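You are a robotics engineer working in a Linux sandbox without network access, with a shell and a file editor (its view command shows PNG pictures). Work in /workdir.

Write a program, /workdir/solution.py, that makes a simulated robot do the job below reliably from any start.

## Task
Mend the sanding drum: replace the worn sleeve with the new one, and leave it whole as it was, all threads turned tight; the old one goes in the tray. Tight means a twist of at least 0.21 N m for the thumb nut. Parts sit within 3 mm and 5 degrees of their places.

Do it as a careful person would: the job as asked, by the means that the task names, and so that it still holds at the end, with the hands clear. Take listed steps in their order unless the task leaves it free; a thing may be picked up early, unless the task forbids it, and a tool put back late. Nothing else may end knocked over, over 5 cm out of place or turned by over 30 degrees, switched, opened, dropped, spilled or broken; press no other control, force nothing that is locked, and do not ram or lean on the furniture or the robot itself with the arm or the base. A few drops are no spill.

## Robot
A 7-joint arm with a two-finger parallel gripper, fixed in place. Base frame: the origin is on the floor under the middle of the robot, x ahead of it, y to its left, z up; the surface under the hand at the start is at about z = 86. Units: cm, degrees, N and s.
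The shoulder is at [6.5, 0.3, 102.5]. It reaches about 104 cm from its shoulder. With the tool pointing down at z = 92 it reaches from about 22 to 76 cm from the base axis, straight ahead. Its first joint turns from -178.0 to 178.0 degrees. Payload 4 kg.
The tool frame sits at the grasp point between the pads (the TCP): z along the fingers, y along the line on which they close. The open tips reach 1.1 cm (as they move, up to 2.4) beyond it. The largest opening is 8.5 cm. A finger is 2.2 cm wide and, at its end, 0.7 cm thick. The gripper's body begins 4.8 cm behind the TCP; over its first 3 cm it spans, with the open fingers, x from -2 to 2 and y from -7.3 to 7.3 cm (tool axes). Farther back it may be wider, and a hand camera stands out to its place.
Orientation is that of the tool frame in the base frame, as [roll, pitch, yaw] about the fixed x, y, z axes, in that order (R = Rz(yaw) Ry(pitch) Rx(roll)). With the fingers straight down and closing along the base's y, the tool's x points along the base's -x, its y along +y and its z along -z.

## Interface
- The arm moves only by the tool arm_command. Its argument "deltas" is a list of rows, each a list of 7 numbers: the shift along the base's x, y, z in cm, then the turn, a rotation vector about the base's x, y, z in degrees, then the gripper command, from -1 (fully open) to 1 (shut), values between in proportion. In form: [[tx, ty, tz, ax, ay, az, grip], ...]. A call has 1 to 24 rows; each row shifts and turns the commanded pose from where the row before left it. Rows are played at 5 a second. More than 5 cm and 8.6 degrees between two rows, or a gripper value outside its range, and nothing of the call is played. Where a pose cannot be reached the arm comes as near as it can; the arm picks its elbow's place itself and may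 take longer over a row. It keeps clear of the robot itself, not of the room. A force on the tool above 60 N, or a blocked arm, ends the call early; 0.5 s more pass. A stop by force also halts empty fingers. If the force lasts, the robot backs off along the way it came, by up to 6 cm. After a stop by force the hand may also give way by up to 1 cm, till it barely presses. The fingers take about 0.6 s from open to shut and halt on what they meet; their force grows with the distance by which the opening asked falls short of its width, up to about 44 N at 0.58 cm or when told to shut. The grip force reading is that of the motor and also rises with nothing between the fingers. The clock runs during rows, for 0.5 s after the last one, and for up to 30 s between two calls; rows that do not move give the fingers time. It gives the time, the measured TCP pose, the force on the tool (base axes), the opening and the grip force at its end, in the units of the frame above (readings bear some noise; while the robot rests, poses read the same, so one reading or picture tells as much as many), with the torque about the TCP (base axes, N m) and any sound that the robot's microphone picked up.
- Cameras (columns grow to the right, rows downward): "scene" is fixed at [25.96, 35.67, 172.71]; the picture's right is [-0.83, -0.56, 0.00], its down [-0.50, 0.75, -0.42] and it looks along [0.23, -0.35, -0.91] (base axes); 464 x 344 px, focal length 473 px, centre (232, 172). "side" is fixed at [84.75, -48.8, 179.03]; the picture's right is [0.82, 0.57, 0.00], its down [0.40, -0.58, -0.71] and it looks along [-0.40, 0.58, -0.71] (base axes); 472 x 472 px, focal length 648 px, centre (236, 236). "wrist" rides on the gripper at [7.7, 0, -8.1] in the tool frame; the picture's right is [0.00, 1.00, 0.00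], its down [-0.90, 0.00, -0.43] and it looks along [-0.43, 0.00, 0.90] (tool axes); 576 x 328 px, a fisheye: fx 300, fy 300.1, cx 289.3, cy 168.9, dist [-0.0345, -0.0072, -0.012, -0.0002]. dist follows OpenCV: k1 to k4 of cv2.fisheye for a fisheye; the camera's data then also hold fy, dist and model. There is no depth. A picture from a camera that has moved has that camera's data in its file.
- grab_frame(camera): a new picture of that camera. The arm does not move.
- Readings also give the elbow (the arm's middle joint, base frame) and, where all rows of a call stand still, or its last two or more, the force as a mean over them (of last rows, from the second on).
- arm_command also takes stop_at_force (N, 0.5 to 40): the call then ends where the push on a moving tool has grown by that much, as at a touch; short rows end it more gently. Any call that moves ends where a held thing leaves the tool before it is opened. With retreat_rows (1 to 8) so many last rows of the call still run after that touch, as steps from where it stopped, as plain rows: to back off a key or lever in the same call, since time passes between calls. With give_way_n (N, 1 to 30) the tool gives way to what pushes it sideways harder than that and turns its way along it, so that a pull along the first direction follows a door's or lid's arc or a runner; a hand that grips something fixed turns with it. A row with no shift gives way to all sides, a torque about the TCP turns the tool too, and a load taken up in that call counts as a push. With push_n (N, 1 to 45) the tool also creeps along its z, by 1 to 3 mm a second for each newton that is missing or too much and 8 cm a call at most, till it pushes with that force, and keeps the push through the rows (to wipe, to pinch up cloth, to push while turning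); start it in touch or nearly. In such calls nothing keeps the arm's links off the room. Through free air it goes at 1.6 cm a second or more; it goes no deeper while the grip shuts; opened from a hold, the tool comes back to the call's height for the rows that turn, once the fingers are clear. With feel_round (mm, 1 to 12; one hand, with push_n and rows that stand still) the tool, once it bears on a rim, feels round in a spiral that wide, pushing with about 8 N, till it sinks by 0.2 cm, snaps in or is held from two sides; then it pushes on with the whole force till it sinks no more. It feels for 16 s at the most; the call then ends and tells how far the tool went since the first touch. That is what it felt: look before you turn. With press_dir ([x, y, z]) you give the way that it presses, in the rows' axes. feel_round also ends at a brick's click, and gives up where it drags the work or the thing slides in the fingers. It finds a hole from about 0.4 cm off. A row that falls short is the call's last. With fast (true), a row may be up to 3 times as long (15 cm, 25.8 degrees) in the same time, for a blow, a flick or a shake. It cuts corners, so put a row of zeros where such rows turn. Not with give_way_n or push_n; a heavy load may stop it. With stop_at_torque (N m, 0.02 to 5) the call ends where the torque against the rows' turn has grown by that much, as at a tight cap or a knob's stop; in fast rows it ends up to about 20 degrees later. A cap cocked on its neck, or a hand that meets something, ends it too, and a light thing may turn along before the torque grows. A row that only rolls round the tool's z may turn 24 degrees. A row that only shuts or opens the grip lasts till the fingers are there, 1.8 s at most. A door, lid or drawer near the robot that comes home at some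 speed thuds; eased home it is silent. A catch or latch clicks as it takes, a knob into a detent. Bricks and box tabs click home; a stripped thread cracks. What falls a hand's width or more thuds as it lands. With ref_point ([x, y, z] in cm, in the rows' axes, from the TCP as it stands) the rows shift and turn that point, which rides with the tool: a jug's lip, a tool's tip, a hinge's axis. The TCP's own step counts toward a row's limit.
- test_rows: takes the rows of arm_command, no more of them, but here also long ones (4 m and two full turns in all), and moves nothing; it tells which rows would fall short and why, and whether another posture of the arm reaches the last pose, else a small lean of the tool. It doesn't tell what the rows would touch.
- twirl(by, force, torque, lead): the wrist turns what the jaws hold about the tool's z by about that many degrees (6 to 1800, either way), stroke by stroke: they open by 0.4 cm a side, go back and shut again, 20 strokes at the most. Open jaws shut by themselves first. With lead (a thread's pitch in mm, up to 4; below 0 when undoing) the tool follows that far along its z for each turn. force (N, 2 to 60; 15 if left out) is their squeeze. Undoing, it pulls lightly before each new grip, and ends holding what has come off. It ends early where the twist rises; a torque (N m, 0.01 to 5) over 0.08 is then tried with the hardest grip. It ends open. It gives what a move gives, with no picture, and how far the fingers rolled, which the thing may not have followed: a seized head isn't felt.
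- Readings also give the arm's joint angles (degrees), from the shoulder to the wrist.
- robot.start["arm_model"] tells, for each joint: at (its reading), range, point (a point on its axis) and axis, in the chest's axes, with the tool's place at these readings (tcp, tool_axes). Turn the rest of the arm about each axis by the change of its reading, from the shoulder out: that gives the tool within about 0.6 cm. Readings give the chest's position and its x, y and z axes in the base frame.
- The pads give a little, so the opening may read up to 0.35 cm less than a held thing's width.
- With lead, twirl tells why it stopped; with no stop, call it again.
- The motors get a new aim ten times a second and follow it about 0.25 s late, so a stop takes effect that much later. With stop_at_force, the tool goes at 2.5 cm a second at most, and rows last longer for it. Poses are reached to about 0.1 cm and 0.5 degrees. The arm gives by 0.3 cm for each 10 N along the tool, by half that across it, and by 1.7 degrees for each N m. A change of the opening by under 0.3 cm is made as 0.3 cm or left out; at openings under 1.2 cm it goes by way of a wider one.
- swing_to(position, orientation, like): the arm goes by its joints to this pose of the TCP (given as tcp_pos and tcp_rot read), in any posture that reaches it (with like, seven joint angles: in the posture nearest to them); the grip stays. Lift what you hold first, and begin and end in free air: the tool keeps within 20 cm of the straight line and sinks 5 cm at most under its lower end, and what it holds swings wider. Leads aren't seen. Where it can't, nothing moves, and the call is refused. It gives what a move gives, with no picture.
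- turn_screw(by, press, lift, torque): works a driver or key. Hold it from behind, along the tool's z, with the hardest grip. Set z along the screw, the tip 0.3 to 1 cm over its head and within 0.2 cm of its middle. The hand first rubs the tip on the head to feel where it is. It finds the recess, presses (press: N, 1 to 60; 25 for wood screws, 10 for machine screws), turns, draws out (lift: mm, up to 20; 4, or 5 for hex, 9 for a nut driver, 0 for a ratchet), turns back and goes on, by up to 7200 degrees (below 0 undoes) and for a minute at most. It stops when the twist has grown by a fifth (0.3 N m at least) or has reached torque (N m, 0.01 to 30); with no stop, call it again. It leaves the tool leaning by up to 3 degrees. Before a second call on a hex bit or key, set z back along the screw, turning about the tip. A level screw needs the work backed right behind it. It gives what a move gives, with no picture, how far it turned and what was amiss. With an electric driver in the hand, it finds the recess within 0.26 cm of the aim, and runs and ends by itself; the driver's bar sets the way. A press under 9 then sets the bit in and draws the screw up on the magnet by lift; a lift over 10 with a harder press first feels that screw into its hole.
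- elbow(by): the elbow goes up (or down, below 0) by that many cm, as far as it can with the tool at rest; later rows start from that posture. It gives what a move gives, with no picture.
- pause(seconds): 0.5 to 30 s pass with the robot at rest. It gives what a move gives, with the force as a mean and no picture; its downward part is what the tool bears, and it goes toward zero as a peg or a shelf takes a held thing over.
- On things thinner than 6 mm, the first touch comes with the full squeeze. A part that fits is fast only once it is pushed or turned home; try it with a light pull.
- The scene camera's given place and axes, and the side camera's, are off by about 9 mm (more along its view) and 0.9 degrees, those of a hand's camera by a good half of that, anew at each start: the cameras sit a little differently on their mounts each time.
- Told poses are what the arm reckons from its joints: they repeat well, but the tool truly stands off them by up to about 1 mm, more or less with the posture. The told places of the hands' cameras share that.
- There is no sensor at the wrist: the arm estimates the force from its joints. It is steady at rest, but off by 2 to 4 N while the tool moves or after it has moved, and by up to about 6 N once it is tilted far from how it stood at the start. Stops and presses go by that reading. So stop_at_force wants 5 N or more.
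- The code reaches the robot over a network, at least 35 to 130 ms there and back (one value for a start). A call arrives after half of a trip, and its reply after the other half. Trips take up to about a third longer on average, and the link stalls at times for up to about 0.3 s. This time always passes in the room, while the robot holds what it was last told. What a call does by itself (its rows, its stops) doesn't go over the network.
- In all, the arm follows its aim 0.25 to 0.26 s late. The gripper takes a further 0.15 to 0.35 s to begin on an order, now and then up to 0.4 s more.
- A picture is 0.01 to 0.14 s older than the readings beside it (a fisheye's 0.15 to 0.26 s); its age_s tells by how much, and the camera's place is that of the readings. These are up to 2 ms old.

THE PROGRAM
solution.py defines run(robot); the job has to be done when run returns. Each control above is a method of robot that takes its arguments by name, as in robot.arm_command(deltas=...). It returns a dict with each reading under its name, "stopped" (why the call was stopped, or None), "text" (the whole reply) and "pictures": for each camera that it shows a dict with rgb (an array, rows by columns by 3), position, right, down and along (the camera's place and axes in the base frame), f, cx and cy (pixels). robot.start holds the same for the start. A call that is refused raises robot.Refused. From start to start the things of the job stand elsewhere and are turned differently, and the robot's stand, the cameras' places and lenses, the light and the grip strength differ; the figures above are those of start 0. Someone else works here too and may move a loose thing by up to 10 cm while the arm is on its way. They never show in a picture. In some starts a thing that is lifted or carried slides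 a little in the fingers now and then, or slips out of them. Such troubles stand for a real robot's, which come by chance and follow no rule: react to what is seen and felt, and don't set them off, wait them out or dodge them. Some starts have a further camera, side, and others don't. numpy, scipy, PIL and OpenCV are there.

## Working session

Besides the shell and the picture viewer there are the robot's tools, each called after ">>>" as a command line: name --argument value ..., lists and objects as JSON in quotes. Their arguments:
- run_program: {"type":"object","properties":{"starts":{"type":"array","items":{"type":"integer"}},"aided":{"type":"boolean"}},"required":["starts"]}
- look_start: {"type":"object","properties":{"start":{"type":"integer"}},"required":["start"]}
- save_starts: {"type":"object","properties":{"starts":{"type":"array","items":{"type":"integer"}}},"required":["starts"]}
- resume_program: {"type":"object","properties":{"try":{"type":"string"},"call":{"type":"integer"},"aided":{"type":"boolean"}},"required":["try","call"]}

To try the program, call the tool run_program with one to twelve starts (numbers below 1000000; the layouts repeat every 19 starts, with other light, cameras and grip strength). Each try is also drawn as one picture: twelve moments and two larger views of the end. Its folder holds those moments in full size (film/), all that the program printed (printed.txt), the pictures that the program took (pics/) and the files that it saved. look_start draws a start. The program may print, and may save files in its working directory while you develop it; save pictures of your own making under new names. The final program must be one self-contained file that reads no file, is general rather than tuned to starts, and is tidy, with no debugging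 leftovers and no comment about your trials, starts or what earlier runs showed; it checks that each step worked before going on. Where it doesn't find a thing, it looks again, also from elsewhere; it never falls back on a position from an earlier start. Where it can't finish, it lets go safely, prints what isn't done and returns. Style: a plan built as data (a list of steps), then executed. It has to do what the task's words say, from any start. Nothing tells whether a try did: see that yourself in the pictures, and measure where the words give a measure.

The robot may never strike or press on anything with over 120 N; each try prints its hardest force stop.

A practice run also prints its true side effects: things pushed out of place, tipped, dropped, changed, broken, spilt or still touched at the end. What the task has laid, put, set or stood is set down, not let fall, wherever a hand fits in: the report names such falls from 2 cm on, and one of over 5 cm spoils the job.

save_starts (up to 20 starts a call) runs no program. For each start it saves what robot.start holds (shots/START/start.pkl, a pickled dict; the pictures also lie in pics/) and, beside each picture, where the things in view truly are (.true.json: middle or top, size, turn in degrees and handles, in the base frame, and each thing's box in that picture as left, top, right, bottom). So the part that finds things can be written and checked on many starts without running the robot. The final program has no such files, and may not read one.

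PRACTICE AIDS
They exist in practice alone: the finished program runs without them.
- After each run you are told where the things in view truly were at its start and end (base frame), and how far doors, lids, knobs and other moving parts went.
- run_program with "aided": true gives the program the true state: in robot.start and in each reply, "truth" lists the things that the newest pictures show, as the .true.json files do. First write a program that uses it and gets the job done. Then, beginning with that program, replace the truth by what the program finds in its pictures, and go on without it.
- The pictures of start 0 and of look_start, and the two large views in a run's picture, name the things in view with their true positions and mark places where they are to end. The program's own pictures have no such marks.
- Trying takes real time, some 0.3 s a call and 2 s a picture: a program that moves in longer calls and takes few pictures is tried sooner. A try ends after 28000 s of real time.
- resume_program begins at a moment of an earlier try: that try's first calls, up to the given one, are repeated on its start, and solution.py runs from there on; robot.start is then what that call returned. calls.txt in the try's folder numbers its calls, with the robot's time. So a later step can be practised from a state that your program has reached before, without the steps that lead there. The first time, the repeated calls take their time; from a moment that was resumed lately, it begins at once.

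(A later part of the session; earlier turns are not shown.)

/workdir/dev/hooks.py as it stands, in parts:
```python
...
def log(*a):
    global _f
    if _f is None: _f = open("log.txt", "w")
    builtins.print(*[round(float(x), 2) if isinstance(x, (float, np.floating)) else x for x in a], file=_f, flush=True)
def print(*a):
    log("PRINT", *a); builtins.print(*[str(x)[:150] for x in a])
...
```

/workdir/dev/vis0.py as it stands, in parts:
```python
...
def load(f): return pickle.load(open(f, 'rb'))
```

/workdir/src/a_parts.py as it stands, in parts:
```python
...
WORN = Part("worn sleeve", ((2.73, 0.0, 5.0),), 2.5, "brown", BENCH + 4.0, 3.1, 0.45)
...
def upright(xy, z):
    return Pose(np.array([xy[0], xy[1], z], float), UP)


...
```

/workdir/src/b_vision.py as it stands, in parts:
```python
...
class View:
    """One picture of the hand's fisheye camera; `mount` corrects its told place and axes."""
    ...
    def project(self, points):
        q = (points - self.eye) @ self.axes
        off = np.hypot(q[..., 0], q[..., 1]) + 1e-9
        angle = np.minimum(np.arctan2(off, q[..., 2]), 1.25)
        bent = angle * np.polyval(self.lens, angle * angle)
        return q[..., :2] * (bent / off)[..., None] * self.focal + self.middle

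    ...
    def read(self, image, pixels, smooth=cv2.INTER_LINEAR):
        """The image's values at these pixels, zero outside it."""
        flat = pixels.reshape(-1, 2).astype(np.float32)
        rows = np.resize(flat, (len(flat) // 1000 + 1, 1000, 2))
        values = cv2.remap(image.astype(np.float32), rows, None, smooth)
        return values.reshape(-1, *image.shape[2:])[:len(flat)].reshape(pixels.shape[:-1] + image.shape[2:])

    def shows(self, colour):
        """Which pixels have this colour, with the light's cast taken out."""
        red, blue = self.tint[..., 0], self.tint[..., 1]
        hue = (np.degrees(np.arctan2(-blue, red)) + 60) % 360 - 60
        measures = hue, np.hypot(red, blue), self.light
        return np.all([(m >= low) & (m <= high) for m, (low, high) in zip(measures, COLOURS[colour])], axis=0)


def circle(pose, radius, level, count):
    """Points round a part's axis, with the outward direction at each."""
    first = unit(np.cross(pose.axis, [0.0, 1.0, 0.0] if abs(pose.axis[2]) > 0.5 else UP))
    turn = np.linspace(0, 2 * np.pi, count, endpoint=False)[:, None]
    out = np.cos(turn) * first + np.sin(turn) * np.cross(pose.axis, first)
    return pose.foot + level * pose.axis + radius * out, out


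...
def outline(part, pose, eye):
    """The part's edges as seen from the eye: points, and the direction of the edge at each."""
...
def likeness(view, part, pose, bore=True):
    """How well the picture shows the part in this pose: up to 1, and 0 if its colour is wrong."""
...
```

```bash
cd /workdir && ls runs/008_start0 && cut -c1-330 runs/008_start0/log.txt | sed -n 1,75p
```

```text
calls.txt
film
film.png
log.txt
pics
printed.txt
solution.py
> find_drum
  #1 swing  t 8.0 [52.89, 12.54, 113.38] [179.9, -25.0, 14.9] F [-0.8, 0.9, -0.3] Tz -0.11 gap 8.5 0.0 j3/7 -12.4 -1.7 
  #2 arm_c  t 9.2 [52.89, 12.55, 113.37] [179.9, -25.0, 15.0] F [-0.9, 0.9, -0.3] Tz -0.11 gap 8.5 0.0 j3/7 -12.4 -1.7 
  #3 arm_c  t 10.5 [52.89, 12.55, 113.37] [179.9, -25.0, 15.0] F [-0.8, 1.0, -0.4] Tz -0.11 gap 8.5 0.1 j3/7 -12.4 -1.7 
  #4 pic new [58.3, 21.5, 88.5] 0 pre [52.4, 8.0, 95.6] 0 blu [52.4, 8.0, 96.8] 0 thu [52.4, 8.0, 98.3] 0 wor [52.4, 8.0, 92.5] 0
  #5 arm_c  t 13.2 [48.8, 7.43, 113.42] [-179.7, -25.2, 9.7] F [0.5, 0.3, -0.6] Tz -0.02 gap 8.5 0.1 j3/7 -9.4 0.8 
  #6 pic new [58.3, 21.5, 88.5] 0 pre [52.4, 8.0, 95.6] 0 blu [52.4, 8.0, 96.8] 0 thu [52.4, 8.0, 98.3] 0 wor [52.4, 8.0, 92.5] 0
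  #7 arm_c  t 15.8 [52.35, 7.96, 105.79] [-180.0, -0.1, 9.7] F [-0.2, 0.0, 0.0] Tz -0.06 gap 8.5 0.0 j3/7 -12.0 -3.9 
  #8 pic new [58.3, 21.5, 88.5] 0 pre [52.4, 8.0, 95.6] 0 blu [52.4, 8.0, 96.8] 0 thu [52.4, 8.0, 98.3] 0 wor [52.4, 8.0, 92.5] 0
  #9 arm_c  t 20.1 [52.33, 7.93, 105.8] [-179.6, -0.1, -80.2] F [-0.1, 0.6, 0.3] Tz -0.05 gap 8.5 0.0 j3/7 6.4 -87.7 
  #10 pic new [58.3, 21.5, 88.5] 0 pre [52.4, 8.0, 95.6] 0 blu [52.4, 8.0, 96.8] 0 thu [52.4, 8.0, 98.3] 0 wor [52.4, 8.0, 92.5] 0
  #11 arm_c  t 21.6 [52.36, 7.93, 103.1] [-179.9, -0.1, -80.2] F [0.8, -0.3, -0.2] Tz -0.07 gap 8.5 0.0 j3/7 6.4 -87.6 
  #12 pic new [58.3, 21.5, 88.5] 0 pre [52.4, 8.0, 95.6] 0 blu [52.4, 8.0, 96.8] 0 thu [52.4, 8.0, 98.3] 0 wor [52.4, 8.0, 92.5] 0
  #13 arm_c  t 26.0 [53.09, 4.02, 103.12] [-179.9, 0.1, 9.9] F [0.5, -0.2, -1.4] Tz -0.02 gap 8.5 0.1 j3/7 -10.8 1.4 
  #14 pic new [58.3, 21.5, 88.5] 0 pre [52.4, 8.0, 95.6] 0 blu [52.4, 8.0, 96.8] 0 thu [52.4, 8.0, 98.3] 0 wor [52.4, 8.0, 92.5] 0
  #15 arm_c  t 27.9 [51.73, 11.95, 103.12] [-179.9, 0.1, 9.9] F [0.9, -1.1, -1.0] Tz 0.01 gap 8.5 0.1 j3/7 -12.1 -8.9 
  #16 pic new [58.3, 21.5, 88.5] 0 pre [52.4, 8.0, 95.6] 0 blu [52.4, 8.0, 96.8] 0 thu [52.4, 8.0, 98.3] 0 wor [52.4, 8.0, 92.5] 0
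  #17 arm_c  t 32.2 [52.51, 8.04, 103.12] [-179.8, 0.2, 99.8] F [-0.7, 0.5, 0.2] Tz 0.02 gap 8.5 0.0 j3/7 -32.6 77.7 
  #18 pic new [58.3, 21.5, 88.5] 0 pre [52.4, 8.0, 95.6] 0 blu [52.4, 8.0, 96.8] 0 thu [52.4, 8.0, 98.3] 0 wor [52.4, 8.0, 92.5] 0
  #19 arm_c  t 33.7 [52.46, 8.07, 105.84] [-179.9, 0.2, 99.8] F [-0.3, 0.2, -0.5] Tz -0.11 gap 8.5 0.1 j3/7 -32.8 78.3 
  #20 pic new [58.3, 21.5, 88.5] 0 pre [52.4, 8.0, 95.6] 0 blu [52.4, 8.0, 96.8] 0 thu [52.4, 8.0, 98.3] 0 wor [52.4, 8.0, 92.5] 0
  #21 arm_c  t 38.3 [52.52, 7.97, 103.16] [-179.9, 0.2, 10.0] F [-0.1, -0.6, 0.2] Tz -0.06 gap 8.5 0.0 j3/7 -12.4 -4.0 
  #22 pic new [58.3, 21.5, 88.5] 0 pre [52.4, 8.0, 95.6] 0 blu [52.4, 8.0, 96.8] 0 thu [52.4, 8.0, 98.3] 0 wor [52.4, 8.0, 92.5] 0
mount [-0.0838, -0.2894, -0.1468, -0.4331, -0.0571, -0.417] axis [52.438, 8.026]
> survey
  #23 arm_c  t 41.0 [52.5, 8.05, 105.22] [-179.9, 0.2, 10.0] F [-0.1, -1.4, -1.7] Tz -0.19 gap 8.5 0.1 j3/7 -12.4 -3.8 
  #24 arm_c  t 43.0 [51.28, -4.39, 113.43] [-179.7, -25.2, -5.5] F [-0.6, 1.2, -0.9] Tz -0.04 gap 8.5 0.1 j3/7 -5.9 0.5 
  #25 pic new [58.3, 21.5, 88.5] 0 pre [52.4, 8.0, 95.6] 0 blu [52.4, 8.0, 96.8] 0 thu [52.4, 8.0, 98.3] 0 wor [52.4, 8.0, 92.5] 0
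  #26 arm_c  t 47.1 [46.88, 21.33, 113.35] [179.9, -24.9, 27.5] F [0.9, -1.1, 0.3] Tz 0.02 gap 8.5 0.1 j3/7 -22.3 -1.7 
  #27 pic new [58.3, 21.5, 88.5] 0 pre [52.4, 8.0, 95.6] 0 blu [52.4, 8.0, 96.8] 0 thu [52.4, 8.0, 98.3] 0 wor [52.4, 8.0, 92.5] 0
> set_aside thumb nut
  #28 arm_c  t 50.5 [47.14, 7.18, 113.43] [-179.8, -24.7, 9.8] F [-2.0, 0.0, -1.5] Tz -0.02 gap 8.5 0.0 j3/7 -12.1 1.5 
  #29 pic new [58.3, 21.5, 88.5] 0 pre [52.4, 8.0, 95.6] 0 blu [52.4, 8.0, 96.8] 0 thu [52.4, 8.0, 98.3] 0 wor [52.4, 8.0, 92.5] 0
> unscrew
  #30 arm_c  t 52.7 [52.53, 8.19, 105.23] [-179.8, -0.1, 9.8] F [-0.5, -0.1, 0.3] Tz 0.08 gap 8.5 0.0 j3/7 -15.1 -5.0 
  #31 arm_c  t 54.6 [52.52, 8.19, 105.23] [-179.8, -0.1, 9.8] F [-0.6, -0.1, 0.3] Tz 0.08 gap 4.72 0.0 j3/7 -15.1 -5.0 
  #32 pic new [58.3, 21.5, 88.5] 0 pre [52.4, 8.0, 95.6] 0 blu [52.4, 8.0, 96.8] 0 thu [52.4, 8.0, 98.3] 0 wor [52.4, 8.0, 92.5] 0
  #33 arm_c  t 56.5 [52.58, 8.13, 102.19] [-179.7, -0.1, 9.8] F [-0.1, 0.1, 0.7] Tz 0.02 gap 4.72 0.0 j3/7 -14.9 -5.2 
  #34 arm_c  t 58.2 [52.44, 8.06, 102.13] [-180.0, 0.3, 9.8] F [0.0, -0.6, 0.6] Tz 0.0 gap 4.72 0.2 j3/7 -14.8 -5.3 
  #35 arm_c {'stop_at_force': 8} t 60.2 [52.5, 8.06, 100.04] [-180.0, 0.3, 9.8] F [0.5, -1.8, 1.2] Tz 0.1 gap 4.72 0.0 j3/7 -14.6 -5.6 
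  #36 twirl {'by': -900, 'force': 30, 'torque': 1.0, 'lead': -1.25} t 122.8 [52.42, 8.01, 100.4] [-179.9, 0.1, -140.2] F [0.0, 0.2, -1.3] Tz -0.24 gap 4.56 0.0 j3/7 -74.0 175.3 fingers rolled: -750.0 | strokes: 5
  #37 twirl {'by': -900, 'force': 30, 'torque': 1.0, 'lead': -1.25} t 194.9 [52.45, 8.01, 100.71] [179.9, -0.3, -140.6] F [-1.2, 0.2, -0.5] Tz -0.07 gap 4.56 0.0 j3/7 -73.8 175.3 fingers rolled: -720.0 | strokes: 5
  #38 twirl {'by': -900, 'force': 30, 'torque': 1.0, 'lead': -1.25} t 267.2 [52.42, 7.97, 101.01] [-179.5, 0.1, -141.1] F [-0.4, -1.1, 0.3] Tz 0.01 gap 4.56 0.0 j3/7 -78.0 172.2 fingers rolled: -720.0 | strokes: 5
  #39 twirl {'by': -900, 'force': 30, 'torque': 1.0, 'lead': -1.25} t 314.0 [52.4, 7.94, 101.11] [179.8, 0.2, 146.0] F [0.2, -1.3, -0.4] Tz 0.02 gap 4.64 0.1 j3/7 -55.9 112.4 fingers rolled: -255.0 | strokes: 4 | stopped: it turns too hard, or the strokes slip, at about 0.78 N m
PRINT take off the thumb nut: the thumb nut does not come off (it turns too hard, or the strokes slip, at about 0.78 N m)
> set_aside thumb nut
  #40 arm_c  t 315.6 [52.39, 7.95, 105.26] [179.8, 0.2, 146.0] F [0.3, 0.3, -2.4] Tz -0.11 gap 4.64 0.0 j3/7 -56.6 114.2 
  #41 arm_c  t 321.0 [47.15, 7.0, 113.39] [179.9, -25.2, 10.2] F [-0.2, -0.4, -0.2] Tz -0.08 gap 4.64 0.1 j3/7 -38.1 5.3 
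  #42 arm_c  t 322.1 [47.15, 7.02, 113.38] [179.8, -25.2, 10.3] F [0.7, -0.3, -0.4] Tz -0.09 gap 4.64 0.0 j3/7 -38.2 5.4 
  #43 pic new [58.3, 21.5, 88.5] 0 pre [52.4, 8.0, 95.6] 0 blu [52.4, 8.0, 96.8] 0 thu [52.4, 8.0, 99.1] 0 wor [52.4, 8.0, 92.5] 0
> unscrew
  #44 arm_c  t 324.3 [52.54, 7.98, 105.22] [-179.9, 0.0, 10.2] F [-2.1, -1.9, -0.2] Tz -0.06 gap 4.64 0.2 j3/7 -41.1 -14.6 
  #45 arm_c  t 325.5 [52.52, 7.97, 105.24] [-179.9, 0.0, 10.2] F [-2.1, -1.8, -0.3] Tz -0.06 gap 4.64 0.0 j3/7 -41.1 -14.6 
  #46 pic new [58.3, 21.5, 88.5] 0 pre [52.4, 8.0, 95.6] 0 blu [52.4, 8.0, 96.8] 0 thu [52.4, 8.0, 99.1] 0 wor [52.4, 8.0, 92.5] 0
  #47 arm_c  t 327.2 [52.44, 7.93, 102.88] [-179.9, 0.0, 10.2] F [-1.2, 1.5, 0.9] Tz 0.15 gap 4.64 0.0 j3/7 -40.6 -15.1 
  #48 arm_c  t 328.9 [52.52, 7.99, 102.91] [-179.9, 0.0, 9.7] F [-0.9, 0.3, 0.8] Tz 0.11 gap 4.64 0.0 j3/7 -40.3 -15.5 
  #49 arm_c  t 330.5 [52.47, 8.07, 102.86] [-179.9, 0.0, 9.7] F [-0.5, 0.0, 0.7] Tz 0.12 gap 4.64 0.1 j3/7 -40.2 -15.6 
  #50 arm_c  t 332.1 [52.44, 8.08, 102.95] [-179.9, 0.0, 9.7] F [-0.5, -1.1, 1.4] Tz 0.08 gap 4.64 0.0 j3/7 -40.1 -15.5 
  #51 arm_c  t 333.7 [52.45, 7.99, 102.94] [179.8, 0.0, 10.0] F [-1.1, 0.8, 0.2] Tz -0.07 gap 4.64 0.2 j3/7 -40.0 -15.3 
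  #52 arm_c {'stop_at_force': 8} t 335.8 [52.45, 7.97, 100.78] [179.8, 0.0, 10.0] F [-0.4, -0.1, 0.4] Tz 0.02 gap 4.64 0.0 j3/7 -39.5 -15.9 
  #53 twirl {'by': -900, 'force': 30, 'torque': 1.0, 'lead': -1.25} t 386.8 [52.29, 8.04, 101.47] [179.8, 0.2, -140.3] F [-2.1, 1.1, -2.5] Tz -0.09 gap 3.12 44.3 j3/7 -80.6 172.2 fingers rolled: -570.0 | strokes: 4 | stopped: it has come off its thread and is still held
  #54 arm_c  t 388.7 [52.3, 7.96, 103.49] [179.9, 0.2, -140.3] F [-0.9, -0.8, -1.5] Tz -0.09 gap 3.12 43.9 j3/7 -81.2 173.4 
  #55 pic new [58.3, 21.5, 88.5] 0 pre [52.4, 8.0, 95.6] 0 blu [52.4, 8.0, 96.8] 0 thu [52.3, 8.0, 101.8] 0 wor [52.4, 8.0, 92.5] 0
hold thumb nut 0.44 was 0.38 moved [-0.15  0.05  0.05] tilt 1.23 foot [ 52.39   8.1  100.8 ]
> set_down 
  #56 arm_c  t 391.2 [52.25, 8.01, 105.33] [179.9, 0.2, -140.3] F [-0.8, -1.7, -2.0] Tz -0.06 gap 3.12 43.9 j3/7 -81.5 174.4 
  #57 arm_c  t 396.6 [54.98, -1.09, 105.37] [-179.8, -0.5, 76.9] F [-0.3, 0.8, -1.8] Tz -0.03 gap 3.12 43.2 j3/7 -44.9 61.4 
  #58 arm_c  t 400.5 [56.49, -6.39, 105.34] [179.9, -0.9, -6.7] F [-0.7, 0.3, -1.3] Tz 0.0 gap 3.12 44.0 j3/7 -24.3 -8.4 
  #59 arm_c {'stop_at_force': 12} t 405.9 [56.51, -6.39, 93.77] [179.9, -0.9, -6.7] F [-0.7, -1.3, -0.9] Tz -0.1 gap 3.12 43.4 j3/7 -24.2 -11.5 
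  #60 arm_c {'stop_at_force': 12} t 407.1 [56.47, -6.43, 92.78] [179.9, -0.9, -6.7] F [-0.4, 0.3, 0.5] Tz -0.04 gap 3.12 43.2 j3/7 -23.9 -11.7 
  #61 pic new [58.3, 21.5, 88.5] 0 pre [52.4, 8.0, 95.6] 0 blu [52.4, 8.0, 96.8] 0 thu [56.5, -6.4, 91.1] 1 wor [52.4, 8.0, 92.5] 0
hold thumb nut 0.49 was 0.5 moved [-0.07 -0.08  0.12] tilt 1.32 foot [56.3  -6.38 89.96]
  #62 arm_c  t 409.7 [56.64, -6.49, 89.89] [179.9, -2.2, -6.8] F [-0.5, -1.2, -1.2] Tz 0.0 gap 3.12 44.0 j3/7 -23.0 -12.6 
  #63 arm_c {'stop_at_force': 6} t 411.9 [56.63, -6.48, 88.69] [179.9, -2.1, -6.8] F [-1.9, 0.5, 1.3] Tz 0.01 gap 3.12 43.9 j3/7 -22.6 -12.9 stopped in row 8: FORCE
  #64 arm_c {'stop_at_force': 6} t 413.2 [56.62, -6.47, 88.69] [179.9, -2.2, -6.8] F [-1.4, 0.1, 0.7] Tz 0.02 gap 3.12 43.8 j3/7 -22.5 -12.8 stopped in row 3: FORCE
```

```bash
cd /workdir && cut -c1-260 runs/008_start0/log.txt | sed -n 76,200p | sed 's/new \[58.3, 21.5, 88.5\] 0//' | cut -c1-200
```

```text
  #65 arm_c  t 415.0 [56.62, -6.47, 88.69] [179.9, -2.2, -6.8] F [-1.2, 0.1, 0.7] Tz 0.02 gap 4.8 0.1 j3/7 -22.5 -12.8 
  #66 arm_c  t 417.2 [56.65, -6.47, 94.73] [179.9, -2.2, -6.8] F [0.6, -1.1, -1.6] Tz 0.01 gap 4.8 0.1 j3/7 -23.4 -10.8 
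  #67 pic  pre [52.4, 8.0, 95.6] 0 blu [52.4, 8.0, 96.8] 0 thu [56.7, -6.5, 86.9] 0 wor [52.4, 8.0, 92.5] 0
> set_aside blue collar
  #68 arm_c  t 419.8 [56.64, -6.48, 105.28] [179.9, -2.2, -6.8] F [0.2, 0.2, -1.5] Tz -0.08 gap 4.8 0.2 j3/7 -23.7 -8.1 
  #69 arm_c  t 422.2 [47.07, 7.08, 113.36] [-179.9, -24.8, 9.8] F [-1.2, 0.4, 0.0] Tz -0.05 gap 4.8 0.0 j3/7 -30.3 3.6 
  #70 pic  pre [52.4, 8.0, 95.6] 0 blu [52.4, 8.0, 96.8] 0 thu [56.7, -6.5, 86.9] 0 wor [52.4, 8.0, 92.5] 0
> pull_off blue collar
  #71 arm_c  t 424.5 [52.43, 8.04, 105.15] [180.0, 0.2, 9.7] F [-1.3, -0.7, -0.6] Tz 0.02 gap 4.8 0.1 j3/7 -33.9 -12.2 
  #72 arm_c  t 426.1 [52.42, 8.04, 105.15] [180.0, 0.2, 9.7] F [-1.3, -0.6, -0.5] Tz 0.02 gap 3.78 0.1 j3/7 -33.9 -12.2 
  #73 pic  pre [52.4, 8.0, 95.6] 0 blu [52.4, 8.0, 96.8] 0 thu [56.7, -6.5, 86.9] 0 wor [52.4, 8.0, 92.5] 0
  #74 arm_c  t 428.1 [52.49, 8.01, 101.24] [180.0, 0.2, 9.7] F [-1.3, -0.6, 0.0] Tz 0.1 gap 3.78 0.1 j3/7 -33.1 -13.0 
  #75 arm_c  t 429.8 [52.47, 8.01, 101.23] [180.0, 0.2, 9.7] F [-1.0, -0.7, 1.2] Tz 0.1 gap 3.78 0.0 j3/7 -33.0 -13.0 
  #76 arm_c {'stop_at_force': 8} t 431.8 [52.43, 8.02, 98.86] [180.0, 0.2, 9.7] F [0.0, -0.6, 1.4] Tz -0.07 gap 3.78 0.1 j3/7 -32.4 -13.6 
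  #77 arm_c  t 433.6 [52.42, 8.01, 98.89] [-179.8, -0.3, 9.7] F [0.0, 0.2, 0.3] Tz -0.02 gap 2.15 37.1 j3/7 -32.6 -13.4 
  #78 pic  pre [52.4, 8.0, 95.6] 0 blu [52.4, 8.0, 96.9] 0 thu [56.7, -6.5, 86.9] 0 wor [52.4, 8.0, 92.5] 0
  #79 arm_c {'stop_at_force': 20} t 436.4 [52.47, 8.05, 101.82] [-179.8, -0.3, 9.7] F [-0.1, -0.8, -1.0] Tz -0.1 gap 2.15 36.6 j3/7 -32.7 -12.5 
  #80 pic  pre [52.4, 8.0, 95.6] 0 blu [52.4, 8.1, 99.8] 0 thu [56.7, -6.5, 86.9] 0 wor [52.4, 8.0, 92.5] 0
hold blue collar 0.68 was 0.64 moved [-0.04 -0.01  0.01] tilt 0.03 foot [52.44  8.07 99.19]
> set_down 
  #81 arm_c  t 438.6 [52.42, 8.08, 105.21] [-180.0, 0.0, 9.7] F [-0.8, -1.7, -1.2] Tz -0.08 gap 2.15 37.2 j3/7 -32.7 -11.8 
  #82 arm_c  t 441.6 [64.9, 9.02, 105.19] [-179.9, -0.5, 68.6] F [-0.6, -0.5, 0.8] Tz 0.01 gap 2.15 37.0 j3/7 -41.2 46.8 
  #83 arm_c {'stop_at_force': 12} t 447.1 [64.94, 9.08, 93.4] [-179.9, -0.5, 68.6] F [-1.0, 0.5, 1.3] Tz 0.15 gap 2.15 37.4 j3/7 -41.2 41.9 
  #84 arm_c {'stop_at_force': 12} t 448.3 [64.98, 9.01, 92.53] [-179.9, -0.5, 68.6] F [-0.3, 0.9, 0.3] Tz 0.05 gap 2.15 37.1 j3/7 -40.9 41.7 
  #85 pic  pre [52.4, 8.0, 95.6] 0 blu [65.0, 9.0, 90.5] 0 thu [56.7, -6.5, 86.9] 0 wor [52.4, 8.0, 92.5] 0
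hold blue collar 0.71 was 0.66 moved [-0.01  0.05 -0.01] tilt 0.1 foot [65.    8.98 89.91]
  #86 arm_c  t 450.7 [64.83, 9.06, 89.53] [-179.9, -0.5, 68.5] F [0.5, -0.6, 0.8] Tz 0.04 gap 2.15 36.6 j3/7 -40.1 40.7 
  #87 arm_c {'stop_at_force': 6} t 452.9 [64.85, 9.07, 88.57] [-179.9, -0.5, 68.6] F [-0.7, -0.4, 0.7] Tz 0.06 gap 2.15 37.4 j3/7 -39.7 40.4 stopped in row 8: FORCE
  #88 arm_c {'stop_at_force': 6} t 454.4 [64.87, 9.07, 88.57] [-179.9, -0.5, 68.6] F [1.2, 0.1, 1.2] Tz 0.03 gap 2.15 37.1 j3/7 -39.6 40.5 stopped in row 4: FORCE
  #89 arm_c  t 456.0 [64.87, 9.07, 88.57] [-179.9, -0.5, 68.5] F [1.3, 0.0, 0.9] Tz 0.03 gap 3.82 0.2 j3/7 -39.6 40.5 
  #90 arm_c  t 458.2 [64.88, 9.11, 94.58] [180.0, -0.5, 68.5] F [-0.1, -1.3, -1.4] Tz -0.1 gap 3.82 0.0 j3/7 -40.2 42.7 
  #91 pic  pre [52.4, 8.0, 95.6] 0 blu [64.9, 9.1, 86.5] 0 thu [56.7, -6.5, 86.9] 0 wor [52.4, 8.0, 92.5] 0
> set_aside pressure plate
  #92 arm_c  t 460.7 [64.83, 9.12, 105.28] [-179.9, -0.5, 68.6] F [-1.2, -0.7, 0.2] Tz -0.05 gap 3.82 0.1 j3/7 -39.7 47.1 
  #93 arm_c  t 463.9 [47.05, 7.17, 113.34] [179.8, -24.9, 10.0] F [-0.4, 0.0, -0.9] Tz -0.04 gap 3.82 0.1 j3/7 -40.6 4.6 
  #94 pic  pre [52.4, 8.0, 95.6] 0 blu [64.9, 9.1, 86.5] 0 thu [56.7, -6.5, 86.9] 0 wor [52.4, 8.0, 92.5] 0
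> pull_off pressure plate
  #95 arm_c  t 466.2 [52.42, 8.03, 105.21] [179.8, 0.0, 10.0] F [-0.9, -0.7, 0.0] Tz 0.03 gap 3.82 0.1 j3/7 -42.5 -15.7 
  #96 arm_c  t 467.8 [52.42, 8.02, 105.21] [179.8, 0.0, 10.0] F [-0.9, -0.6, 0.0] Tz 0.03 gap 4.45 0.2 j3/7 -42.6 -15.7 
  #97 pic  pre [52.4, 8.0, 95.6] 0 blu [64.9, 9.1, 86.5] 0 thu [56.7, -6.5, 86.9] 0 wor [52.4, 8.0, 92.5] 0
  #98 arm_c  t 470.1 [52.43, 8.04, 101.22] [179.8, 0.0, 10.0] F [0.5, 0.1, 0.5] Tz 0.2 gap 4.45 0.0 j3/7 -41.5 -16.8 
  #99 arm_c {'stop_at_force': 8} t 472.7 [52.46, 8.04, 97.95] [179.8, 0.0, 10.0] F [-1.1, -0.2, 0.9] Tz 0.04 gap 4.45 0.0 j3/7 -40.4 -17.8 
  #100 arm_c  t 474.8 [52.47, 8.05, 98.04] [179.7, 0.0, 10.0] F [-0.6, -0.5, -1.0] Tz -0.02 gap 2.77 43.3 j3/7 -40.4 -17.8 
  #101 pic  pre [52.4, 8.0, 95.7] 0 blu [64.9, 9.1, 86.5] 0 thu [56.7, -6.5, 86.9] 0 wor [52.4, 8.0, 92.5] 0
  #102 arm_c {'stop_at_force': 20} t 478.2 [52.41, 8.07, 102.27] [179.7, 0.0, 10.0] F [-0.6, -0.3, -3.5] Tz 0.01 gap 2.77 43.1 j3/7 -42.6 -16.9 
  #103 pic  pre [52.3, 8.1, 99.9] 0 blu [64.9, 9.1, 86.5] 0 thu [56.7, -6.5, 86.9] 0 wor [52.4, 8.0, 92.5] 0
hold pressure plate 0.59 was 0.57 moved [-0.   -0.02 -0.04] tilt 0.28 foot [52.39  8.09 99.26]
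> set_down 
  #104 arm_c  t 480.5 [52.41, 8.05, 105.23] [179.7, 0.0, 10.0] F [-0.4, 0.4, -2.6] Tz -0.06 gap 2.77 43.4 j3/7 -42.7 -15.8 
  #105 arm_c  t 483.1 [60.42, -14.49, 105.21] [179.8, -0.2, 0.3] F [-0.2, 0.4, -1.1] Tz -0.07 gap 2.77 43.1 j3/7 -36.0 2.1 
  #106 arm_c {'stop_at_force': 12} t 488.6 [60.45, -14.47, 93.46] [179.8, -0.2, 0.3] F [-0.2, 0.1, 0.1] Tz 0.07 gap 2.77 42.9 j3/7 -35.1 -1.7 
  #107 arm_c {'stop_at_force': 12} t 489.6 [60.4, -14.53, 92.98] [179.8, -0.2, 0.3] F [0.6, -0.1, 0.4] Tz 0.07 gap 2.77 43.0 j3/7 -35.0 -1.8 
  #108 pic  pre [60.4, -14.5, 90.7] 0 blu [64.9, 9.1, 86.5] 0 thu [56.7, -6.5, 86.9] 0 wor [52.4, 8.0, 92.5] 0
hold pressure plate 0.55 was 0.51 moved [ 0.04 -0.05 -0.06] tilt 0.12 foot [ 60.42 -14.46  90.03]
  #109 arm_c  t 492.2 [60.44, -14.54, 89.93] [179.8, -0.2, 0.3] F [0.4, -1.0, -0.1] Tz 0.11 gap 2.77 43.3 j3/7 -34.0 -2.6 
  #110 arm_c {'stop_at_force': 6} t 494.1 [60.49, -14.52, 89.01] [179.8, -0.2, 0.3] F [-0.3, 0.1, 2.1] Tz -0.07 gap 2.77 42.9 j3/7 -33.5 -2.8 stopped in row 6: FORCE
  #111 arm_c {'stop_at_force': 6} t 495.3 [60.47, -14.51, 89.01] [179.8, -0.2, 0.3] F [-0.3, 0.0, 2.1] Tz -0.09 gap 2.77 43.4 j3/7 -33.4 -2.8 stopped in row 3: FORCE
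  #112 arm_c  t 496.9 [60.48, -14.51, 89.01] [179.8, -0.2, 0.3] F [-0.1, 0.0, 2.1] Tz -0.08 gap 4.45 0.0 j3/7 -33.5 -2.8 
  #113 arm_c  t 499.3 [60.42, -14.49, 95.01] [179.8, -0.2, 0.3] F [-0.8, 0.6, -2.8] Tz -0.09 gap 4.45 0.0 j3/7 -34.1 -0.6 
  #114 pic  pre [60.4, -14.5, 86.6] 0 blu [64.9, 9.1, 86.5] 0 thu [56.7, -6.5, 86.9] 0 wor [52.4, 8.0, 92.5] 0
> put_in_tray worn sleeve
  #115 arm_c  t 501.8 [60.43, -14.5, 105.32] [179.8, -0.2, 0.3] F [-1.9, -0.5, -1.2] Tz -0.07 gap 4.45 0.2 j3/7 -33.8 3.0 
  #116 arm_c  t 505.6 [42.79, 21.65, 113.38] [-179.9, -25.1, 30.2] F [-1.2, -0.3, -1.0] Tz -0.01 gap 4.45 0.0 j3/7 -55.9 3.9 
  #117 pic  pre [60.4, -14.5, 86.6] 0 blu [64.9, 9.1, 86.5] 0 thu [56.7, -6.5, 86.9] 0 wor [52.4, 8.0, 92.5] 0
> pull_off worn sleeve
  #118 arm_c  t 508.3 [52.47, 8.08, 105.22] [-179.9, 0.0, 10.0] F [-0.5, 0.7, -0.9] Tz 0.0 gap 4.45 0.2 j3/7 -46.1 -17.1 
  #119 arm_c  t 510.1 [52.46, 8.09, 105.22] [-179.9, 0.0, 10.0] F [-0.6, 0.8, -0.9] Tz 0.0 gap 7.14 0.0 j3/7 -46.1 -17.1 
  #120 pic  pre [60.4, -14.5, 86.6] 0 blu [64.9, 9.1, 86.5] 0 thu [56.7, -6.5, 86.9] 0 wor [52.4, 8.0, 92.5] 0
PRINT put the worn sleeve in the tray: the worn sleeve is not on the drum
> put_in_tray worn sleeve
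  #121 arm_c  t 513.4 [42.83, 21.65, 113.42] [-180.0, -25.0, 30.3] F [-0.1, 0.1, -1.2] Tz -0.02 gap 7.14 0.0 j3/7 -59.2 4.1 
  #122 pic  pre [60.4, -14.5, 86.6] 0 blu [64.9, 9.1, 86.5] 0 thu [56.7, -6.5, 86.9] 0 wor [52.4, 8.0, 92.5] 0
> pick_up worn sleeve
> search worn sleeve
  #123 arm_c  t 514.8 [42.85, 21.63, 113.41] [-179.9, -25.0, 30.3] F [-0.1, 0.1, -1.2] Tz -0.02 gap 7.14 0.1 j3/7 -59.2 4.1 
  #124 arm_c  t 517.3 [51.31, 7.93, 105.25] [180.0, -31.9, 9.7] F [-2.7, -0.2, -0.8] Tz -0.01 gap 7.14 0.0 j3/7 -48.7 -6.0 
  #125 arm_c {'stop_at_force': 12} t 521.3 [51.29, 7.89, 97.38] [179.9, -31.9, 9.7] F [-1.1, -0.4, 0.5] Tz 0.17 gap 7.14 0.1 j3/7 -38.3 -24.8 
  #126 pic  pre [60.4, -14.5, 86.6] 0 blu [64.9, 9.1, 86.5] 0 thu [56.7, -6.5, 86.9] 0 wor [52.4, 8.0, 92.5] 0
  #127 arm_c  t 523.8 [51.37, 7.95, 105.31] [180.0, -31.9, 9.7] F [-0.4, 0.6, -1.0] Tz -0.08 gap 7.14 0.0 j3/7 -51.4 -6.8 
  #128 arm_c  t 525.3 [48.9, 7.54, 107.47] [179.9, -25.0, 9.7] F [-0.6, 0.9, -1.3] Tz -0.06 gap 7.14 0.0 j3/7 -51.5 -3.2 
  #129 pic  pre [60.4, -14.5, 86.6] 0 blu [64.9, 9.1, 86.5] 0 thu [56.7, -6.5, 86.9] 0 wor [52.4, 8.0, 92.5] 0
  #130 arm_c  t 527.6 [52.81, 12.62, 107.43] [180.0, -24.8, 15.0] F [-1.0, -0.5, -0.2] Tz -0.02 gap 7.14 0.0 j3/7 -51.7 -13.8 
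  #131 pic  pre [60.4, -14.5, 86.6] 0 blu [64.9, 9.1, 86.5] 0 thu [56.7, -6.5, 86.9] 0 wor [52.4, 8.0, 92.5] 0
  #132 arm_c  t 530.2 [43.21, 10.03, 107.43] [180.0, -24.8, 15.1] F [0.3, -0.1, -0.8] Tz -0.05 gap 7.14 0.0 j3/7 -49.6 15.1 
  #133 pic  pre [60.4, -14.5, 86.6] 0 blu [64.9, 9.1, 86.5] 0 thu [56.7, -6.5, 86.9] 0 wor [52.4, 8.0, 92.5] 0
  #134 arm_c  t 533.4 [62.5, 15.22, 107.39] [180.0, -24.8, 15.1] F [-1.8, 0.4, -0.6] Tz -0.04 gap 7.14 0.0 j3/7 -46.2 -20.1 
  #135 pic  pre [60.4, -14.5, 86.6] 0 blu [64.9, 9.1, 86.5] 0 thu [56.7, -6.5, 86.9] 0 wor [52.4, 8.0, 92.5] 0
  #136 arm_c  t 536.9 [45.41, 33.18, 107.4] [179.9, -25.2, 40.0] F [-0.3, 1.4, 0.2] Tz -0.21 gap 7.14 0.1 j3/7 -58.3 -21.8 
  #137 pic  pre [60.4, -14.5, 86.6] 0 blu [64.9, 9.1, 86.5] 0 thu [56.7, -6.5, 86.9] 0 wor [52.4, 8.0, 92.5] 0
  #138 arm_c  t 541.7 [56.67, -8.83, 107.4] [-179.8, -25.0, -9.9] F [-0.9, 0.5, -0.1] Tz -0.05 gap 7.14 0.1 j3/7 -43.0 -13.6 
  #139 pic  pre [60.4, -14.5, 86.6] 0 blu [64.9, 9.1, 86.5] 0 thu [56.7, -6.5, 86.9] 0 wor [52.4, 8.0, 92.5] 0
  #140 arm_c  t 545.2 [50.81, 11.99, 105.32] [-179.9, -32.3, -46.4] F [-1.0, 0.1, 0.0] Tz 0.22 gap 7.14 0.0 j3/7 -13.2 -98.4 
  #141 arm_c {'stop_at_force': 12} t 549.2 [50.81, 12.03, 97.45] [-179.9, -32.2, -46.4] F [-2.2, 1.9, 1.0] Tz -0.03 gap 7.14 0.0 j3/7 -11.4 -108.1 
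  #142 pic  pre [60.4, -14.5, 86.6] 0 blu [64.9, 9.1, 86.5] 0 thu [56.7, -6.5, 86.9] 0 wor [52.4, 8.0, 92.5] 0
  #143 arm_c  t 551.7 [50.8, 12.03, 105.28] [-179.9, -32.2, -46.4] F [-1.6, -0.4, -1.2] Tz 0.11 gap 7.14 0.1 j3/7 -12.3 -98.2 
  #144 arm_c  t 556.0 [33.25, 27.37, 107.41] [179.8, -25.0, 45.1] F [0.3, -0.6, -0.5] Tz -0.05 gap 7.14 0.0 j3/7 -14.3 3.1 
  #145 pic  pre [60.4, -14.5, 86.6] 0 blu [64.9, 9.1, 86.5] 0 thu [56.7, -6.5, 86.9] 0 wor [52.4, 8.0, 92.5] 0
  #146 arm_c  t 561.0 [42.19, -13.13, 107.37] [-179.8, -25.1, -20.1] F [0.1, 1.5, -1.8] Tz -0.09 gap 7.14 0.2 j3/7 16.8 -3.5 
  #147 pic  pre [60.4, -14.5, 86.6] 0 blu [64.9, 9.1, 86.5] 0 thu [56.7, -6.5, 86.9] 0 wor [52.4, 8.0, 92.5] 0
  #148 arm_c  t 566.3 [57.1, 35.87, 107.36] [-180.0, -24.8, 35.0] F [0.8, 0.0, -0.4] Tz -0.08 gap 7.14 0.1 j3/7 -12.7 -5.4 
  #149 pic  pre [60.4, -14.5, 86.6] 0 blu [64.9, 9.1, 86.5] 0 thu [56.7, -6.5, 86.9] 0 wor [52.4, 8.0, 92.5] 0
  #150 arm_c  t 571.4 [67.49, -10.88, 107.33] [-179.8, -25.1, -9.9] F [-1.3, 1.2, -2.1] Tz -0.01 gap 7.14 0.1 j3/7 2.6 1.7 
  #151 pic  pre [60.4, -14.5, 86.6] 0 blu [64.9, 9.1, 86.5] 0 thu [56.7, -6.5, 86.9] 0 wor [52.4, 8.0, 92.5] 0
  #152 arm_c  t 577.6 [25.26, 46.07, 107.41] [-180.0, -24.9, 67.0] F [-1.8, -1.9, -1.7] Tz -0.13 gap 7.14 0.0 j3/7 -36.5 -10.3 
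  #153 arm_c  t 578.9 [23.53, 48.37, 107.34] [-179.8, -25.1, 69.9] F [0.0, -1.0, 1.0] Tz 0.06 gap 7.14 0.1 j3/7 -37.2 -11.4 
  #154 pic  pre [60.4, -14.5, 86.6] 0 blu [64.9, 9.1, 86.5] 0 thu [56.7, -6.5, 86.9] 0 wor [52.4, 8.0, 92.5] 0
  #155 arm_c  t 585.7 [39.14, -21.58, 107.31] [-179.9, -25.4, -25.1] F [-2.0, -0.3, -1.3] Tz 0.13 gap 7.14 0.0 j3/7 31.8 9.3 
  #156 arm_c  t 587.8 [42.43, -36.27, 107.33] [-179.9, -25.1, -44.7] F [-2.6, 0.2, -2.0] Tz 0.14 gap 7.14 0.0 j3/7 40.9 12.7 
  #157 pic  pre [60.4, -14.5, 86.6] 0 blu [64.9, 9.1, 86.5] 0 thu [56.7, -6.5, 86.9] 0 wor [52.4, 8.0, 92.5] 0
PRINT put the worn sleeve in the tray: the worn sleeve is not in sight
> put_in_tray worn sleeve
  #158 arm_c  t 594.3 [42.74, 21.71, 113.39] [-179.7, -25.3, 30.5] F [0.3, -0.4, -0.3] Tz -0.06 gap 7.14 0.0 j3/7 -2.2 0.8 
  #159 pic  pre [60.4, -14.5, 86.6] 0 blu [64.9, 9.1, 86.5] 0 thu [56.7, -6.5, 86.9] 0 wor [52.4, 8.0, 92.5] 0
> pick_up worn sleeve
> search worn sleeve
  #160 arm_c  t 595.8 [42.75, 21.71, 113.38] [-179.7, -25.2, 30.5] F [0.3, -0.5, -0.3] Tz -0.06 gap 7.14 0.1 j3/7 -2.2 0.8 
  #161 arm_c  t 598.2 [51.34, 7.9, 105.24] [-179.8, -32.2, 9.8] F [-2.3, 1.6, -0.3] Tz -0.18 gap 7.14 0.0 j3/7 7.6 1.2 
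  #162 arm_c {'stop_at_force': 12} t 602.2 [51.35, 7.89, 97.36] [-179.9, -32.2, 9.8] F [-1.1, 0.8, 1.0] Tz -0.06 gap 7.14 0.0 j3/7 6.5 4.8 
  #163 pic  pre [60.4, -14.5, 86.6] 0 blu [64.9, 9.1, 86.5] 0 thu [56.7, -6.5, 86.9] 0 wor [52.4, 8.0, 92.5] 0
  #164 arm_c  t 604.8 [51.35, 7.91, 105.24] [-179.9, -32.2, 9.8] F [-0.2, -0.7, -0.2] Tz 0.11 gap 7.14 0.0 j3/7 7.2 1.0 
  #165 arm_c  t 606.2 [48.99, 7.5, 107.43] [179.8, -25.2, 10.0] F [-0.7, -0.3, -0.5] Tz -0.22 gap 7.14 0.1 j3/7 7.0 0.2 
  #166 pic  pre [60.4, -14.5, 86.6] 0 blu [64.9, 9.1, 86.5] 0 thu [56.7, -6.5, 86.9] 0 wor [52.4, 8.0, 92.5] 0
  #167 arm_c  t 608.5 [52.87, 12.69, 107.4] [179.9, -25.5, 15.5] F [-0.8, -0.2, 0.3] Tz 0.08 gap 7.14 0.0 j3/7 4.6 1.5 
  #168 pic  pre [60.4, -14.5, 86.6] 0 blu [64.9, 9.1, 86.5] 0 thu [56.7, -6.5, 86.9] 0 wor [52.4, 8.0, 92.5] 0
  #169 arm_c  t 611.1 [43.26, 10.05, 107.42] [179.9, -25.5, 15.4] F [-0.2, 1.2, -1.1] Tz -0.08 gap 7.14 0.2 j3/7 3.5 0.0 
```

```bash
cd /workdir && ls runs/008_start0/pics | head -20; cat dev/sheet.py; cat dev/t1.py | head -40
```

```text
000_scene.json
000_scene.png
000_side.json
000_side.png
000_wrist.json
000_wrist.png
005_wrist.json
005_wrist.png
008_wrist.json
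008_wrist.png
010_wrist.json
010_wrist.png
013_wrist.json
013_wrist.png
015_wrist.json
015_wrist.png
018_wrist.json
018_wrist.png
020_wrist.json
020_wrist.png
import sys,cv2,numpy as np
d=sys.argv[1]; cols=int(sys.argv[2]); sc=float(sys.argv[3]); x0,x1,y0,y1=map(int,sys.argv[4].split(','))
ims=[]
for k in sys.argv[5:]:
    im=cv2.imread(f'{d}/{k}.png' if not k.endswith('.png') else k)
    im=cv2.resize(im[y0:y1,x0:x1],None,fx=sc,fy=sc,interpolation=cv2.INTER_CUBIC)
    cv2.putText(im,k[-24:],(4,14),0,0.5,(0,255,0),1); ims.append(im)
while len(ims)%cols: ims.append(ims[0]*0)
cv2.imwrite('/workdir/dev/t.png',np.vstack([np.hstack(ims[i:i+cols]) for i in range(0,len(ims),cols)]))
import sys,pickle,glob,time
exec(open('src/a_parts.py').read()+open('src/b_vision.py').read())
np.set_printoptions(suppress=True,precision=2,linewidth=160)
def L(f,m=np.zeros(6)):
    d=pickle.load(open(f,'rb')); v=View(d['cam'],m); v.truth={t['name']:t for t in d['truth']}; return v
if __name__=='__main__':
  rows=[]
  for s in (0,3,4,8,13):
    V=[L(f'runs/007_start{s}/sv{k}.pkl') for k in range(5)]
    for k,v in enumerate(V):
        out=[]
        for part,z in ((NUT,NUT.seat),(NEW,BENCH),(COLLAR,BENCH),(PLATE,BENCH),(WORN,BENCH),(NUT,BENCH)):
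            t=time.time(); r=spot_upright(v,part,z,v.eye[:2],25)
            tr=v.truth.get(part.name,{}).get('centre',[0,0])
            out.append('-' if r is None else f"{part.name[:3]} {r[0]:.2f} d{np.linalg.norm(r[1].foot[:2]-tr[:2]):.1f}")
        tr=spot_tray(v,v.eye[:2],25)
        print(s,k,' | '.join(out),None if tr is None else tr-v.truth['drum scrap']['top'][:2])
    c=V[0].truth['thumb nut']['centre']; R=Relief(c)
    C=[L(f'runs/007_start{s}/cal{k}.pkl') for k in (0,3,4)]
    for v in V+C: R.add(v)
    h=cv2.resize(cv2.applyColorMap(((R.heights()-86)*15).astype(np.uint8),cv2.COLORMAP_TURBO)[::-1,::-1],(328,328),interpolation=cv2.INTER_NEAREST)
    ims=[]
    for v in (V[0],C[1]):
        im=v.picture['rgb'][:,:,::-1].copy(); b=bare_bench(v,c); im[b]=im[b]*[0.6,1,0.6]; ims.append(im)
    rows.append(np.hstack(ims+[h]))
  cv2.imwrite('dev/t.png',np.vstack(rows[1:]))
```

```bash
cd /workdir && grep -n grab runs/008_start0/calls.txt | head -50 | cut -c1-60 | tr '\n' ';'; echo; ls runs/008_start0/pics/*wrist.png | xargs -n1 basename | tr '\n' ' '; cat runs/008_start0/pics/005_wrist.json
```

```text
4:4 10.6 s grab_frame;6:6 13.4 s grab_frame;8:8 15.9 s grab_frame;10:10 20.2 s grab_frame;12:12 21.8 s grab_frame;14:14 26.1 s grab_frame;16:16 28.0 s grab_frame;18:18 32.3 s grab_frame;20:20 33.9 s grab_frame;22:22 38.4 s grab_frame;25:25 43.1 s grab_frame;27:27 47.3 s grab_frame;29:29 50.6 s grab_frame;32:32 54.7 s grab_frame;43:43 322.2 s grab_frame;46:46 325.6 s grab_frame;55:55 388.8 s grab_frame;61:61 407.2 s grab_frame;67:67 417.4 s grab_frame;70:70 422.3 s grab_frame;73:73 426.2 s grab_frame;78:78 433.7 s grab_frame;80:80 436.6 s grab_frame;85:85 448.4 s grab_frame;91:91 458.4 s grab_frame;94:94 464.1 s grab_frame;97:97 468.0 s grab_frame;101:101 474.9 s grab_frame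;103:103 478.4 s grab_frame;108:108 489.7 s grab_frame;114:114 499.4 s grab_frame;117:117 505.8 s grab_frame;120:120 510.2 s grab_frame;122:122 513.5 s grab_frame;126:126 521.5 s grab_frame;129:129 525.4 s grab_frame;131:131 527.8 s grab_frame;133:133 530.3 s grab_frame;135:135 533.5 s grab_frame;137:137 537.1 s grab_frame;139:139 541.8 s grab_frame;142:142 549.3 s grab_frame;145:145 556.1 s grab_frame;147:147 561.1 s grab_frame;149:149 566.5 s grab_frame;151:151 571.5 s grab_frame;154:154 579.0 s grab_frame;157:157 587.9 s grab_frame;159:159 594.4 s grab_frame;163:163 602.4 s grab_frame;
000_wrist.png 005_wrist.png 008_wrist.png 010_wrist.png 013_wrist.png 015_wrist.png 018_wrist.png 020_wrist.png 023_wrist.png 025_wrist.png 028_wrist.png 031_wrist.png 034_wrist.png 036_wrist.png 040_wrist.png 056_wrist.png 059_wrist.png 070_wrist.png 076_wrist.png 083_wrist.png 086_wrist.png 089_wrist.png 095_wrist.png 097_wrist.png 102_wrist.png 109_wrist.png 112_wrist.png 115_wrist.png 119_wrist.png 122_wrist.png 127_wrist.png 133_wrist.png 137_wrist.png 140_wrist.png 142_wrist.png 146_wrist.png 149_wrist.png 151_wrist.png 153_wrist.png 156_wrist.png 158_wrist.png 160_wrist.png 163_wrist.png 166_wrist.png 168_wrist.png 171_wrist.png 173_wrist.png 176_wrist.png 179_wrist.png 181_wrist.png 186_wrist.png 189_wrist.png 191_wrist.png 193_wrist.png 195_wrist.png 197_wrist.png 199_wrist.png 203_wrist.png 206_wrist.png 208_wrist.png 210_wrist.png 212_wrist.png 215_wrist.png 219_wrist.png 221_wrist.png 225_wrist.png 228_wrist.png 230_wrist.png 232_wrist.png 234_wrist.png 236_wrist.png 239_wrist.png 242_wrist.png 245_wrist.png 247_wrist.png 249_wrist.png 251_wrist.png 255_wrist.png 258_wrist.png {"position": [56.31, 13.49, 124.05], "right": [0.2576, -0.9663, -0.0007], "down": [-0.9662, -0.2576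, 0.0069], "along": [-0.0069, -0.0011, -1.0], "f": 300.0, "cx": 289.3, "cy": 168.9, "fy": 300.1, "dist": [-0.0345, -0.0072, -0.012, -0.0002], "model": "fisheye", "age_s": 0.223}
```

```bash
cd /workdir && cat > dev/lib.py <<'EOF'
import sys,pickle,glob,time,json,re,os
exec(open('/workdir/src/a_parts.py').read()+open('/workdir/src/b_vision.py').read()+open('/workdir/src/c_arm.py').read()+open('/workdir/src/d_job.py').read())
np.set_printoptions(suppress=True,precision=2,linewidth=160)
def picmap(run):
    d=glob.glob(f'/workdir/runs/{run}*')[0]
    g=[int(l.split()[0]) for l in open(d+'/calls.txt') if 'grab_frame' in l]
    f=sorted(glob.glob(d+'/pics/*_wrist.png'))[1:]
    return dict(zip(g[len(g)-len(f):],f))
def mount_of(run):
    d=glob.glob(f'/workdir/runs/{run}*')[0]
    for l in open(d+'/log.txt'):
        if l.startswith('mount'):
            a,b=re.findall(r'\[.*?\]',l); return np.array(eval(a)),np.array(eval(b))
    return np.zeros(6),None
def P(run,n,mount=None):
    f=picmap(run)[n]; c=json.load(open(f[:-3]+'json')); c['rgb']=cv2.imread(f)[:,:,::-1].copy()
    return View(c,mount_of(run)[0] if mount is None else mount)
def L(f,m=np.zeros(6)):
    d=pickle.load(open(f,'rb')); v=View(d['cam'],m); v.truth={t['name']:t for t in d['truth']}; return v
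def draw(v,items=(),sc=2,box=None,label=''):
    im=cv2.resize(v.picture['rgb'][:,:,::-1],None,fx=sc,fy=sc,interpolation=cv2.INTER_CUBIC)
    for part,pose in items:
        for p in v.project(outline(part,pose,v.eye)[0]):
            cv2.circle(im,(int((p[0]+.5)*sc),int((p[1]+.5)*sc)),1,(0,255,0),-1)
    if box: im=im[int(box[2]*sc):int(box[3]*sc),int(box[0]*sc):int(box[1]*sc)].copy()
    cv2.putText(im,str(label),(4,14),0,0.5,(0,255,255),1)
    return im
def sheet(ims,cols):
    ims=list(ims)
    while len(ims)%cols: ims.append(ims[0]*0)
    cv2.imwrite('/workdir/dev/t.png',np.vstack([np.hstack(ims[i:i+cols]) for i in range(0,len(ims),cols)]))
EOF
cat > dev/show.py <<'EOF'
from lib import *
run=sys.argv[1]; cols=int(sys.argv[2]); sc=float(sys.argv[3])
sheet([draw(P(run,int(n),np.zeros(6)),sc=sc,label=n) for n in sys.argv[4:]],cols)
EOF
cd dev && cat > t2.py <<'EOF'
from lib import *
m,ax=mount_of('008')
v=P('008',120)
for z in np.arange(89.6,91,.2): print(round(z,1),round(likeness(v,WORN,upright(ax,z),bore=False),2),end=' | ')
a=draw(v,[(WORN,upright(ax,90))],box=(150,430,60,328),sc=2.5)
b=draw(v,box=(150,430,60,328),sc=2.5)
v.picture=dict(v.picture); im=v.picture['rgb'].copy(); im[v.shows('brown')]=(0,255,0); v.picture['rgb']=im
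sheet([a,b,draw(v,box=(150,430,60,328),sc=2.5)],3)
EOF
python3 t2.py
```

```text
89.6 0.0 | 89.8 0.0 | 90.0 0.0 | 90.2 0.0 | 90.4 0.0 | 90.6 0.0 | 90.8 0.0 | 91.0 0.0 | 
```

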